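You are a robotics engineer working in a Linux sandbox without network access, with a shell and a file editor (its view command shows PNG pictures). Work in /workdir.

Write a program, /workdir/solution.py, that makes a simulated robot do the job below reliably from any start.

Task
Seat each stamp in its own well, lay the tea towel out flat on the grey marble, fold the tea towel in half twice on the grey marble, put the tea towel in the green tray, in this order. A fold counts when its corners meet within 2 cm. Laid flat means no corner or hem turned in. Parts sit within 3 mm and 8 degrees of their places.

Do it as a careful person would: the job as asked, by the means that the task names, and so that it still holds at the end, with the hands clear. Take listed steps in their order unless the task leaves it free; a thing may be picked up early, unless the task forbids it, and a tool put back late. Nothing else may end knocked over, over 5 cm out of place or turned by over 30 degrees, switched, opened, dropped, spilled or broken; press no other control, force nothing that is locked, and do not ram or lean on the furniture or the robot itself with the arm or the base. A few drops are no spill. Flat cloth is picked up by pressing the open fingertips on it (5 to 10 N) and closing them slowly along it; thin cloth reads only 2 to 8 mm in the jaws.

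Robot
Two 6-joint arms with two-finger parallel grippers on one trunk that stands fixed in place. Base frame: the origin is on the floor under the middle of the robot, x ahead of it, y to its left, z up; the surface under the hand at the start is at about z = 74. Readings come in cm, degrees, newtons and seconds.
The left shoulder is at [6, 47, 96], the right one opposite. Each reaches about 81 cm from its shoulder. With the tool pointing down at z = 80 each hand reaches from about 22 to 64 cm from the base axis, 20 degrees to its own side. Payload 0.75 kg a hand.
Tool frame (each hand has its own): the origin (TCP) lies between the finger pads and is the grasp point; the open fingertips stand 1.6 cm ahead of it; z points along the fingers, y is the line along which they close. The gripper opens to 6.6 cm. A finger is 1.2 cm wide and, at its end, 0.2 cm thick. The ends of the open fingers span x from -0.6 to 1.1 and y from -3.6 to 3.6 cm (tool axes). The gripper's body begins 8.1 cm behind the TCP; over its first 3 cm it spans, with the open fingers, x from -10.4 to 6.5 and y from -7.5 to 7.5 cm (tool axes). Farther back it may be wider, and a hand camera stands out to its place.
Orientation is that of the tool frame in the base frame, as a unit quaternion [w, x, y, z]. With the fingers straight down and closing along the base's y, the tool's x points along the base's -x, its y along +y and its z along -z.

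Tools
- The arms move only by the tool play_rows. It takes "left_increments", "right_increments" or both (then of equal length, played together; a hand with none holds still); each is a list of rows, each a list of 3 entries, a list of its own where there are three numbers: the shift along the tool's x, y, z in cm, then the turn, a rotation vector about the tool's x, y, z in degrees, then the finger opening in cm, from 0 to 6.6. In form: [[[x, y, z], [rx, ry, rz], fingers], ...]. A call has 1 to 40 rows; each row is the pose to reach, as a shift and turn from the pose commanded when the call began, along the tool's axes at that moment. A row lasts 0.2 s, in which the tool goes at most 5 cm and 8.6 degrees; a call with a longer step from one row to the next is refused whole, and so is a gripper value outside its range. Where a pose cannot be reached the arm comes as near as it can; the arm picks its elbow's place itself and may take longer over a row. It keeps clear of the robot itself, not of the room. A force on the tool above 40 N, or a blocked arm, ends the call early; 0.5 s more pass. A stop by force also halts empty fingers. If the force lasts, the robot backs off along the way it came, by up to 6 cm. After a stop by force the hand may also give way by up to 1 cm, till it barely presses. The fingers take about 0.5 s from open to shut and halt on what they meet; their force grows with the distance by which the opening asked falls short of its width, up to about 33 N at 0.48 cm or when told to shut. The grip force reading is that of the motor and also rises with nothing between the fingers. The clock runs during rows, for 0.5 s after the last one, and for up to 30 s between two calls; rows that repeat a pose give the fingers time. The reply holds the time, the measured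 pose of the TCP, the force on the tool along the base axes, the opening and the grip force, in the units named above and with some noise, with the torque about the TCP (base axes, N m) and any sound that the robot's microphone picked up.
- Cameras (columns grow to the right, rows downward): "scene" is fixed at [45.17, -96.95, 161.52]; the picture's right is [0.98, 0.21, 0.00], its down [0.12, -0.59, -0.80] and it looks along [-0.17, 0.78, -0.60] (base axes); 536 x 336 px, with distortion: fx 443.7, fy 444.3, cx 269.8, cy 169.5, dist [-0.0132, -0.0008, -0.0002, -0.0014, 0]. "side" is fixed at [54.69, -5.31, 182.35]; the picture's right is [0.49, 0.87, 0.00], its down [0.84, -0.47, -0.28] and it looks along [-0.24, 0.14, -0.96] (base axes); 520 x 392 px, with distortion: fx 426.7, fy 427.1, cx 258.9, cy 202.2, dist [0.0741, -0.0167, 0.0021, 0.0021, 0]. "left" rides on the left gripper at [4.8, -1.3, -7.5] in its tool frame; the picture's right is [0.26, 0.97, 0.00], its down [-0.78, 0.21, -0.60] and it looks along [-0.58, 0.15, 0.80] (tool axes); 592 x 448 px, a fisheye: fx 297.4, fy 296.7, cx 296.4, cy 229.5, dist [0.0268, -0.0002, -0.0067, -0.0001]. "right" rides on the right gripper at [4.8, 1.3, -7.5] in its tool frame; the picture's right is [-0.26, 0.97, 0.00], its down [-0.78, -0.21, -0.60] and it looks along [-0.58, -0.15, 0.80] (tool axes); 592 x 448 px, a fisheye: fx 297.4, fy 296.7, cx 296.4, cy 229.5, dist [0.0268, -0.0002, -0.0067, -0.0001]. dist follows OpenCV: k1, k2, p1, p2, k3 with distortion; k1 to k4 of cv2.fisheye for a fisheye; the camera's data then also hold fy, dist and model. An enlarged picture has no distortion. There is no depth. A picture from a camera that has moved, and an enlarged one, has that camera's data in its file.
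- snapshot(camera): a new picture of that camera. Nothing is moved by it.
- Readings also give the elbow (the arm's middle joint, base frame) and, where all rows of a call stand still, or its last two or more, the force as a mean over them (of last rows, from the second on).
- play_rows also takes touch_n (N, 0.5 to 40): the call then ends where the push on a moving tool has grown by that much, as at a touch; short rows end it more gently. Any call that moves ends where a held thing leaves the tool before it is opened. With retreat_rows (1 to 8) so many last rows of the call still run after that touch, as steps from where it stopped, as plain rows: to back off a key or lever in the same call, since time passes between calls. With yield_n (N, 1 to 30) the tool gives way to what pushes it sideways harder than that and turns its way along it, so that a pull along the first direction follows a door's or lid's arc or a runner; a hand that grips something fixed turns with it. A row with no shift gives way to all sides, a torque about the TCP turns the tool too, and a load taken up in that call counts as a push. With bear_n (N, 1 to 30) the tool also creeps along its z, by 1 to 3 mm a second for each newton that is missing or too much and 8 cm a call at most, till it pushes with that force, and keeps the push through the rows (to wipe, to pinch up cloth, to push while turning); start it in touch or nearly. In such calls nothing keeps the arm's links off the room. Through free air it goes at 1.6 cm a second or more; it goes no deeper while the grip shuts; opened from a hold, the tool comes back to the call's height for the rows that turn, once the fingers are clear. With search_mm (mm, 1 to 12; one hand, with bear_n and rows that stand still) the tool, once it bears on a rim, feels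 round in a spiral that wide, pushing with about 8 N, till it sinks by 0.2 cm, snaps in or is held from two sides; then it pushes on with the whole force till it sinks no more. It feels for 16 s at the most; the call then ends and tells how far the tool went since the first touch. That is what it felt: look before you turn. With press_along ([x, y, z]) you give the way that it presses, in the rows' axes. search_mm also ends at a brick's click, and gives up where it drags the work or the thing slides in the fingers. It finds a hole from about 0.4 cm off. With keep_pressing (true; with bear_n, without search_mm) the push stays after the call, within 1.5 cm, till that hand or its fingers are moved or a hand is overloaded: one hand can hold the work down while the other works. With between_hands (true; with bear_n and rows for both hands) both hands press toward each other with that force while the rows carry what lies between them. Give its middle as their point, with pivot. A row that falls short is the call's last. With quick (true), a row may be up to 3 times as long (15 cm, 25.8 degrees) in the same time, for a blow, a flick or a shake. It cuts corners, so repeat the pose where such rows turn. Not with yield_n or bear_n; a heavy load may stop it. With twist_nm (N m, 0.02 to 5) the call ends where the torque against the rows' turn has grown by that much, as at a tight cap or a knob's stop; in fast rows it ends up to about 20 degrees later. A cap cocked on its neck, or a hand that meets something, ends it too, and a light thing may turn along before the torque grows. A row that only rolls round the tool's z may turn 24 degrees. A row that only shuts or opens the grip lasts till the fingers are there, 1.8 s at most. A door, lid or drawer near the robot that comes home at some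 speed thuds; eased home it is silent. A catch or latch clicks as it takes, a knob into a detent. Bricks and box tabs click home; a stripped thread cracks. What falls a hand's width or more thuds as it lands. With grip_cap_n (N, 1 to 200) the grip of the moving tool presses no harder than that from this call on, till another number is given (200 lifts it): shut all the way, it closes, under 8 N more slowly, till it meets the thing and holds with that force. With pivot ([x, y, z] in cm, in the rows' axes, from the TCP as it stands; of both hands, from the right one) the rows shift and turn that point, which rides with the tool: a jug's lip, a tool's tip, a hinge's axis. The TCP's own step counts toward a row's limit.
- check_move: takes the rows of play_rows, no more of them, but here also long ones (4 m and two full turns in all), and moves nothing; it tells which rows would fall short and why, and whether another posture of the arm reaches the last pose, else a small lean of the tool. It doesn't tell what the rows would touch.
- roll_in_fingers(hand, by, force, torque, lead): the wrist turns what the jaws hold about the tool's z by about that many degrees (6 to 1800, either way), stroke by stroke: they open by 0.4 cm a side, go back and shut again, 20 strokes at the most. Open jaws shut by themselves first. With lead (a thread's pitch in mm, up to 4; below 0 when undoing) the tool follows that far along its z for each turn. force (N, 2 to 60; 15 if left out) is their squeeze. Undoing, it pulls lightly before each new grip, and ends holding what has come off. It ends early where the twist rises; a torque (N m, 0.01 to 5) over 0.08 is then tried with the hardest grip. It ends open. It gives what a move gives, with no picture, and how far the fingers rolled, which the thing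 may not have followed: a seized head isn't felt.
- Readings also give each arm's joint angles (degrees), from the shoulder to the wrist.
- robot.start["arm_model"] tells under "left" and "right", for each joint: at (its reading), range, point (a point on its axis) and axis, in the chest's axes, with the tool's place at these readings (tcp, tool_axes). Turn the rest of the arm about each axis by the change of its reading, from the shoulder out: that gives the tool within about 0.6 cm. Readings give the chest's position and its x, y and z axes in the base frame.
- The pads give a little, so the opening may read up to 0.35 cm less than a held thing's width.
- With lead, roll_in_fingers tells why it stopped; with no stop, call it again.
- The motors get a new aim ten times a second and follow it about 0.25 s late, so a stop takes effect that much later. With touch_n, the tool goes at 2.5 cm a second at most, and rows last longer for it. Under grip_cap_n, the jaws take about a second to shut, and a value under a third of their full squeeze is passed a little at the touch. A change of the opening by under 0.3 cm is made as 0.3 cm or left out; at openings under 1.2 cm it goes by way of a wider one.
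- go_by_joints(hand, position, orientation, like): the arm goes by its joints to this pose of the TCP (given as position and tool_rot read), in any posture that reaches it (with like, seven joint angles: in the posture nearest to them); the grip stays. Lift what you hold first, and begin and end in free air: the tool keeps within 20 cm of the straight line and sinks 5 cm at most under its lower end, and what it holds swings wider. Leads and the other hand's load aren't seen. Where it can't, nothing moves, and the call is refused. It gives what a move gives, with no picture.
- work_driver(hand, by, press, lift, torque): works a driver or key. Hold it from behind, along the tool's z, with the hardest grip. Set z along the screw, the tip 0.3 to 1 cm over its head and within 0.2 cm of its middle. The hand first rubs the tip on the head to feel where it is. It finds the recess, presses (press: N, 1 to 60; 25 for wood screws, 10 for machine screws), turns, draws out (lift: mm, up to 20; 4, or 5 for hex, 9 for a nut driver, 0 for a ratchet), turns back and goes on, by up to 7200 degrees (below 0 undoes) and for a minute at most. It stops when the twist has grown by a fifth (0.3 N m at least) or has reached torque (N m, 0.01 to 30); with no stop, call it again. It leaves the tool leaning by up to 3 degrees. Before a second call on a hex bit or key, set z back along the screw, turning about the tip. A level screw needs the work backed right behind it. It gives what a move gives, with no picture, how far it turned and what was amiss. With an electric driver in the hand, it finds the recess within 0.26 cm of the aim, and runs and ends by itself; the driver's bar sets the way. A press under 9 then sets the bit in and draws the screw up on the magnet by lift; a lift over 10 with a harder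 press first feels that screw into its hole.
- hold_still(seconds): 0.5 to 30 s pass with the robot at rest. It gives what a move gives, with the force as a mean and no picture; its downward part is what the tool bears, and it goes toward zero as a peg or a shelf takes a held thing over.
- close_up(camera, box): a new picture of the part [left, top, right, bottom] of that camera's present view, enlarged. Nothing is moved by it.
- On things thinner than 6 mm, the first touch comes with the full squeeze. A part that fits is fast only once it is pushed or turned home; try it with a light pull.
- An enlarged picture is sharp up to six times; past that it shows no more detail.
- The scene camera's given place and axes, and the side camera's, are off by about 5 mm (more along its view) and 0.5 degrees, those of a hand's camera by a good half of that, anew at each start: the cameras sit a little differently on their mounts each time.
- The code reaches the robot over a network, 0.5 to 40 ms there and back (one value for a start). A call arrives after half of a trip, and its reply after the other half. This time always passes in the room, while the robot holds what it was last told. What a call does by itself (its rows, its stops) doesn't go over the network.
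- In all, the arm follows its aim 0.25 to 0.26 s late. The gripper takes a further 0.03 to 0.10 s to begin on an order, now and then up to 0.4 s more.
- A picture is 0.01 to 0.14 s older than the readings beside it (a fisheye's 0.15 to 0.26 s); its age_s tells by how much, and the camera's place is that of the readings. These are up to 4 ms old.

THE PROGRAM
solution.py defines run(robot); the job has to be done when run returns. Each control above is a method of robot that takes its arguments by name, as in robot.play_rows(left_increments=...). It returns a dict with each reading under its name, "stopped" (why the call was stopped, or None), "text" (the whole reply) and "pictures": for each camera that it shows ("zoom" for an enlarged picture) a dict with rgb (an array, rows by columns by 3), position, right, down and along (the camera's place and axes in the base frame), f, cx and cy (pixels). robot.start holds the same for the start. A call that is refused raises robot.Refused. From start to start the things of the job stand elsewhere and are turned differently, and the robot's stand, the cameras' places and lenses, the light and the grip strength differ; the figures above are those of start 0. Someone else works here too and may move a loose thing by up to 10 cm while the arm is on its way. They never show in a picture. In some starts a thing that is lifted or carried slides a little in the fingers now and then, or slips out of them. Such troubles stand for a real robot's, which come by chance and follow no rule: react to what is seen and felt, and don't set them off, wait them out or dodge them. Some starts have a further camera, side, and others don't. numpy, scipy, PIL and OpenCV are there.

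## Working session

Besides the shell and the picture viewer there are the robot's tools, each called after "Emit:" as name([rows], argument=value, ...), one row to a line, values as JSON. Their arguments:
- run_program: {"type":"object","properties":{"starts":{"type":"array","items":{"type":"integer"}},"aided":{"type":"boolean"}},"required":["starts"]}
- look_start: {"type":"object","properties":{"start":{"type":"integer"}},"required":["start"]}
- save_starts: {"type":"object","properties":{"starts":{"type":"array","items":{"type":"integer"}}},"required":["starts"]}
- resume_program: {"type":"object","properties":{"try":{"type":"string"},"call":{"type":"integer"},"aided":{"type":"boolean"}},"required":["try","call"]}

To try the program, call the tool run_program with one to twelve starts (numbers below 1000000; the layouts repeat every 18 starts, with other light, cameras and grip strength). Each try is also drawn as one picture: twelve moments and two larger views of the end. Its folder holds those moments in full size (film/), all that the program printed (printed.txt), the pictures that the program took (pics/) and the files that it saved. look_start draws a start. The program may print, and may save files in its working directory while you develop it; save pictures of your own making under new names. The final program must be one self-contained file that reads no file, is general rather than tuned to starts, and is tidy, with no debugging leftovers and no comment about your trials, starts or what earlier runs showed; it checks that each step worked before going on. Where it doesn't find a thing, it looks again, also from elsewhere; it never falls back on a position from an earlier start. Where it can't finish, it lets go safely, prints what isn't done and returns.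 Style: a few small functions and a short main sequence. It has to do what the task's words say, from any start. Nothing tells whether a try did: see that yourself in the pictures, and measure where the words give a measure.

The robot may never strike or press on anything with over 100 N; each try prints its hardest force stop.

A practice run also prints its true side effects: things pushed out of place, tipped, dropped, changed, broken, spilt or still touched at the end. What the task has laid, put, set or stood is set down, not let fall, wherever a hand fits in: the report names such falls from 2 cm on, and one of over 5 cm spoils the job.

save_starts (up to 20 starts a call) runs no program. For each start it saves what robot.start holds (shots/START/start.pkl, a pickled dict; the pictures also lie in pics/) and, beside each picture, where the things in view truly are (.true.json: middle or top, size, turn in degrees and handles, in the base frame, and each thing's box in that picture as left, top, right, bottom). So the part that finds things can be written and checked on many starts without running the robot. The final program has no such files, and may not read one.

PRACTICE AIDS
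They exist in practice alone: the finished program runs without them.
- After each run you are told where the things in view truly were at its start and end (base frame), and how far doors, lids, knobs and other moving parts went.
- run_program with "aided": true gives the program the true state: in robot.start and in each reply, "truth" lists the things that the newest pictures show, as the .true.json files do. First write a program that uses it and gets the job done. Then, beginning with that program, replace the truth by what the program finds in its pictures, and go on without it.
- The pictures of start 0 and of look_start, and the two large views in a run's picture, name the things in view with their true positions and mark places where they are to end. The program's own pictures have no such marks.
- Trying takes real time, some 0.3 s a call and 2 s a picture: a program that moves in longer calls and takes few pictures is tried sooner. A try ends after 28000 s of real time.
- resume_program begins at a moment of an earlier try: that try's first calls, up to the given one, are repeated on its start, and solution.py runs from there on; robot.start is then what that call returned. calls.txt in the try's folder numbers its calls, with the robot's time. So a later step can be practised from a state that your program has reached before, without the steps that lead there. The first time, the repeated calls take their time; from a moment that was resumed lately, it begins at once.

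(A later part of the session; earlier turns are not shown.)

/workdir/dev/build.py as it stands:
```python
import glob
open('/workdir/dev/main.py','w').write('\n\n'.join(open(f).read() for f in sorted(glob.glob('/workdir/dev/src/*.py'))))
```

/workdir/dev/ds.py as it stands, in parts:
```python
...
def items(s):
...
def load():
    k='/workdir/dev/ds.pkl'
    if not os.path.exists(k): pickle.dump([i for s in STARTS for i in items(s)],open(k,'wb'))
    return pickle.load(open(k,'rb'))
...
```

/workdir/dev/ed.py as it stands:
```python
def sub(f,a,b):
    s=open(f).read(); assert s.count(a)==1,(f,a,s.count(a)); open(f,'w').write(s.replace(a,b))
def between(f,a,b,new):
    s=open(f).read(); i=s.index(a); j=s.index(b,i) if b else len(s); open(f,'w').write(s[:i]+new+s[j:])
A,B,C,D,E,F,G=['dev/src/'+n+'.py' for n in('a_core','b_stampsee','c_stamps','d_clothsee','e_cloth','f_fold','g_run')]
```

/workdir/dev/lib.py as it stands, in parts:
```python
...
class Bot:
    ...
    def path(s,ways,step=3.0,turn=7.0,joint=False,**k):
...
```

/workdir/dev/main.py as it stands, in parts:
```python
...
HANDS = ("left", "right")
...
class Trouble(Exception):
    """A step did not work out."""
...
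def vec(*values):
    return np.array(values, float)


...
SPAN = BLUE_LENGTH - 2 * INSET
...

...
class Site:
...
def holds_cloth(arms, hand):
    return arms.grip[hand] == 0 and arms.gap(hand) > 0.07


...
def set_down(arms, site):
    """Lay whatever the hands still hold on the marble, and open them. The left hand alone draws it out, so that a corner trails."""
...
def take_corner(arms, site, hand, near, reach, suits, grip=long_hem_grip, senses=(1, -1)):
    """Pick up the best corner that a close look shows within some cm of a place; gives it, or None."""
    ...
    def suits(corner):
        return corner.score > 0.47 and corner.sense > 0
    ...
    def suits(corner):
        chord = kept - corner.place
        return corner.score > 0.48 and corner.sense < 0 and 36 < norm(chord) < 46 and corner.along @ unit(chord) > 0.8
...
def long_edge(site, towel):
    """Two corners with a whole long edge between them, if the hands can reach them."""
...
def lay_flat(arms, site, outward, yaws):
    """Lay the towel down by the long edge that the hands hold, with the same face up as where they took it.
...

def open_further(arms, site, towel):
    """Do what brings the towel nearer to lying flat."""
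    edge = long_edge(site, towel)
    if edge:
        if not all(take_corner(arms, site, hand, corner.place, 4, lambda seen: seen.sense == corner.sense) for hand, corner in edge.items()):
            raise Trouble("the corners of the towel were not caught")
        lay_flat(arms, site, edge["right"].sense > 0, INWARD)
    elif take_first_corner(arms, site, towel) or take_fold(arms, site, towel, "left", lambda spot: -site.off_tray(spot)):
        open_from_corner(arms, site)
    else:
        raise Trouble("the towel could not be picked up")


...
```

View /workdir/runs/086_start305/film.png

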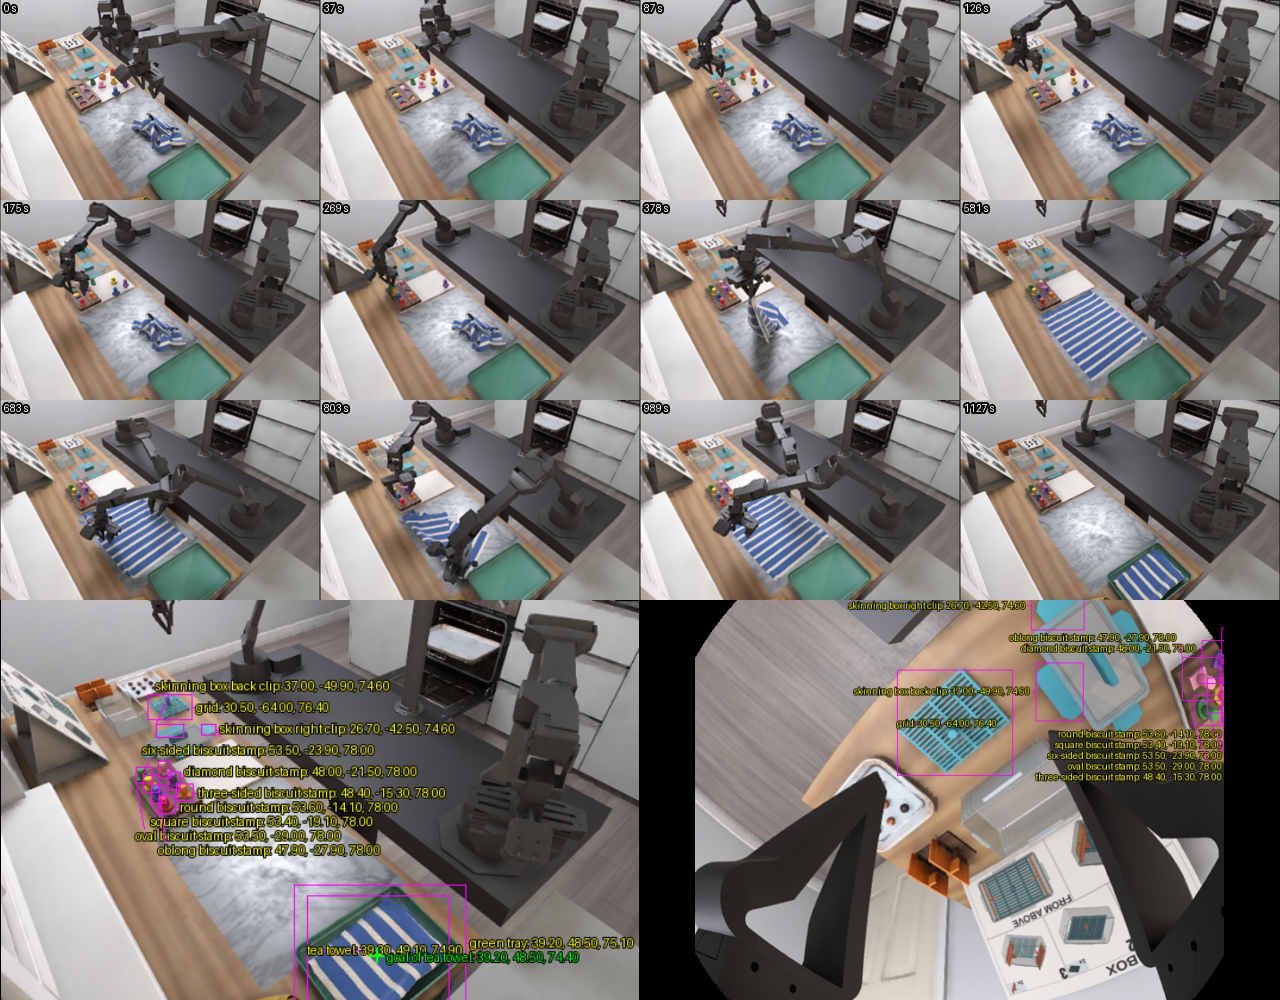

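```bash
cd /workdir; sed -n '560,612p' runs/086_start305/calls.txt | awk '{printf "%s:%s ", $2, $4} END {print ""}'; python3 - <<'E'
import json, numpy as np, cv2, solution as S
def pic(s,n):
    d=json.load(open(f'runs/086_start{s}/pics/{n}_zoom.json'))
    d={k:(np.array(v) if isinstance(v,list) else v) for k,v in d.items()}
    d['rgb']=cv2.imread(f'runs/086_start{s}/pics/{n}_zoom.png')[...,::-1].copy(); return d
tiles=[]
for s,ns in ((300,(652,656)),(301,(457,461)),(303,(670,674)),(307,(385,389))):
    tiles.append(np.vstack([cv2.resize(pic(s,n)['rgb'],(330,250)) for n in ns]))
cv2.imwrite('/tmp/a.png',np.hstack(tiles)[...,::-1])
E
grep -n "def park" -A12 solution.py; cat dev/mock.py | head -30
```

```text
863.2:go_by_joints 864.2:hold_still 864.2:close_up 865.7:play_rows 867.9:go_by_joints 869.2:play_rows 871.4:go_by_joints 872.2:go_by_joints 873.1:play_rows 875.4:go_by_joints 876.4:hold_still 876.4:close_up 877.4:play_rows 878.3:go_by_joints 879.3:hold_still 879.3:close_up 882.2:go_by_joints 883.2:hold_still 883.2:close_up 884.7:play_rows 886.9:go_by_joints 888.2:play_rows 890.4:go_by_joints 891.1:go_by_joints 892.1:play_rows 894.4:go_by_joints 895.4:hold_still 895.4:close_up 896.4:play_rows 897.3:go_by_joints 898.3:hold_still 898.3:close_up 901.1:go_by_joints 902.1:hold_still 902.2:close_up 903.7:play_rows 905.9:go_by_joints 907.2:play_rows 912.7:play_rows 913.5:go_by_joints 914.4:play_rows 916.7:go_by_joints 917.7:hold_still 917.7:close_up 918.7:play_rows 919.6:go_by_joints 920.6:hold_still 920.7:close_up 923.5:go_by_joints 924.5:hold_still 924.5:close_up 926.2:play_rows 928.4:go_by_joints 
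274:    def park(self, hand):
275-        point = vec(26, -58 * SIGN[hand], 104)
276-        self.jump(hand, point, upright(hand, point))
277-
278-    def look(self, hand, around=None):
279-        """A picture from a hand's camera, with its true place; enlarged to the given points, if any."""
280-        if self.moving:
281-            self.wait()
282-        if around is None:
283-            picture = self.robot.snapshot(camera=hand)["pictures"][hand]
284-        else:
285-            spots = project(self.camera(hand), around)
286-            size = vec(*self.robot.start["pictures"][hand]["rgb"].shape[1::-1])
"""kinematic dry run of the cloth motions"""
import sys; sys.path.insert(0,'/workdir/dev')
import main,pickle
from main import *
np.set_printoptions(precision=1,suppress=True,linewidth=200)
def keepout(h,p):
    z=p[2]
    need=np.interp(z,[76,80,83,86],[25.3,24.2,22.6,12])
    if h=='left' and p[1]>=36: need=max(need,np.interp(z,[80,86,89,95],[27,22,20,12]))
    return need-p[0]
class Mock(Arms):
    def __init__(s):
        s.grip={h:OPEN for h in HANDS}; s.aim={}; s.sent={}; s.error={h:np.zeros(12) for h in HANDS}; s.sense={h:np.zeros(6) for h in HANDS}; s.read={}; s.moving=False; s.rows=0
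        for h in HANDS: p=vec(26,-58*SIGN[h],104); s.aim[h]=s.sent[h]=inverse(h,p,upright(h,p))
    def joints(s,h): return s.aim[h]
    def motor_pose(s,h): return forward(h,s.sent[h])
    def gap(s,h): return max(s.grip[h],0.3)
    def command(s,h,q,b): return q
    def forget_aim(s,h): pass
    def recover_aim(s,h): pass
    def wait(s,*a): pass
    def check(s,rows):
        who=[f.f_code.co_name for f in (sys._getframe(k) for k in range(2,6) if k<len(__import__('inspect').stack())) if f.f_code.co_name not in('follow','carry','move','shift','<module>','<genexpr>')][:2]
        for h,R in rows.items():
            Q=np.vstack([s.sent[h],np.array(R)[:,:6]]); rm=np.minimum(Q-LIMITS[:,0],LIMITS[:,1]-Q); P=[forward(h,q) for q in Q]
            k,j=np.unravel_index(rm.argmin(),rm.shape)
            if rm.min()<2: print('   LIMIT',who,h,'joint',j+1,round(rm.min(),1),P[k][0])
            ko=[keepout(h,p) for p,_ in P]
            if max(ko)>0: print('   KEEPOUT',who,h,round(max(ko),1),P[np.argmax(ko)][0])
            if len(R)>1 and np.abs(np.diff(Q,axis=0)).max()>40: k=np.abs(np.diff(Q,axis=0)).max(1).argmax(); print('   FLIP',who,h,Q[k],Q[k+1],P[k][0])
```

View /tmp/a.png

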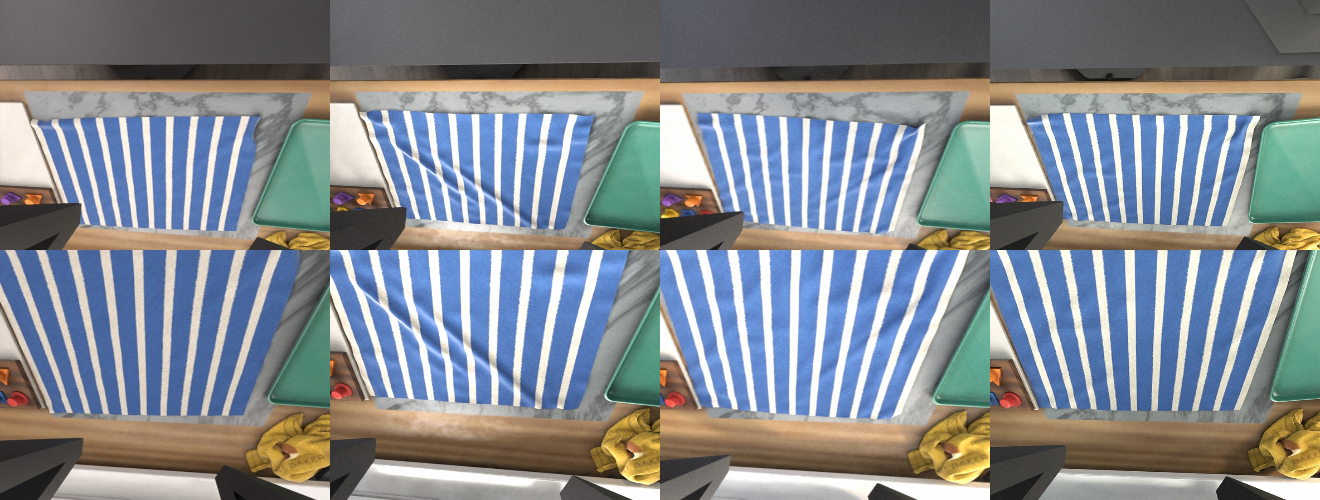

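```bash
cd /workdir; cat > /tmp/e.py <<'E'
import sys; sys.path.insert(0,'dev')
from ed import *
sub(E,'''def open_further(arms, site, towel):
    """Do what brings the towel nearer to lying flat."""
    edge = long_edge(site, towel)
    if edge:
        if not all(take_corner(arms, site, hand, corner.place, 4, lambda seen: seen.sense == corner.sense) for hand, corner in edge.items()):
            raise Trouble("the corners of the towel were not caught")
        lay_flat(''','''def take_edge(arms, site, edge):
    """Pick up both corners of an edge. False, with the hands parked, if the towel was left as it lay."""
    if all(take_corner(arms, site, hand, corner.place, 4, lambda seen: seen.sense == corner.sense) for hand, corner in edge.items()):
        return True
    if any(holds_cloth(arms, hand) for hand in HANDS):
        raise Trouble("the second corner of the towel was not caught")
    set_down(arms, site)
    return False


def open_further(arms, site, towel):
    """Do what brings the towel nearer to lying flat."""
    edge = long_edge(site, towel)
    if edge and take_edge(arms, site, edge):
        lay_flat(''')
sub(E,'PATIENCE = 950','PATIENCE = 4000')
sub(E,'LAST_ROUND = 1250','LAST_ROUND = 4800')
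E
python3 /tmp/e.py && python3 dev/build.py && cp dev/main.py solution.py && diff dev/sol_086.py solution.py; python3 - <<'E'
import solution as S
from types import SimpleNamespace as N
corner=N(place=S.vec(30,0),sense=1)
for name,edge,caught in (('no edge',None,{}),('both',1,{'right':1,'left':1}),('none',1,{}),('right only',1,{'right':1})):
    log,held=[],set()
    S.long_edge=lambda site,towel: edge and {'right':corner,'left':corner}
    S.take_corner=lambda arms,site,hand,place,reach,suits: suits(corner) and caught.get(hand) and (held.add(hand) or corner)
    S.holds_cloth=lambda arms,hand: hand in held
    for f in ('set_down','lay_flat','take_first_corner','open_from_corner'):
        setattr(S,f,lambda *a,f=f: log.append(f) or True)
    try: S.open_further(None,None,None)
    except S.Trouble as t: log.append(str(t))
    print(name,log)
E
grep -n -E "print\(|open\(|import " solution.py | grep -v is_open
```

```text
1000,1001c1000,1001
< PATIENCE = 950  # seconds within which an untidy result is done anew
< LAST_ROUND = 1250  # seconds within which another go at spreading is begun
---
> PATIENCE = 4000  # seconds within which an untidy result is done anew
> LAST_ROUND = 4800  # seconds within which another go at spreading is begun
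1402a1403,1412
> def take_edge(arms, site, edge):
>     """Pick up both corners of an edge. False, with the hands parked, if the towel was left as it lay."""
>     if all(take_corner(arms, site, hand, corner.place, 4, lambda seen: seen.sense == corner.sense) for hand, corner in edge.items()):
>         return True
>     if any(holds_cloth(arms, hand) for hand in HANDS):
>         raise Trouble("the second corner of the towel was not caught")
>     set_down(arms, site)
>     return False
> 
> 
1406,1408c1416
<     if edge:
<         if not all(take_corner(arms, site, hand, corner.place, 4, lambda seen: seen.sense == corner.sense) for hand, corner in edge.items()):
<             raise Trouble("the corners of the towel were not caught")
---
>     if edge and take_edge(arms, site, edge):
no edge ['take_first_corner', 'open_from_corner']
both ['lay_flat']
none ['set_down', 'take_first_corner', 'open_from_corner']
right only ['the second corner of the towel was not caught']
5:import itertools
6:from collections import namedtuple
8:import cv2
9:import numpy as np
10:from scipy import ndimage
11:from scipy.optimize import least_squares, minimize
12:from scipy.spatial.transform import Rotation as Rot
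827:            print(f"{trouble}; looking again")
1436:            print(f"{trouble}; starting anew")
1699:            print(f"{trouble}; starting anew")
1712:        print(trouble)
1716:    print("not done: " + ", ".join(stamps + towel) if stamps + towel else "done")
```

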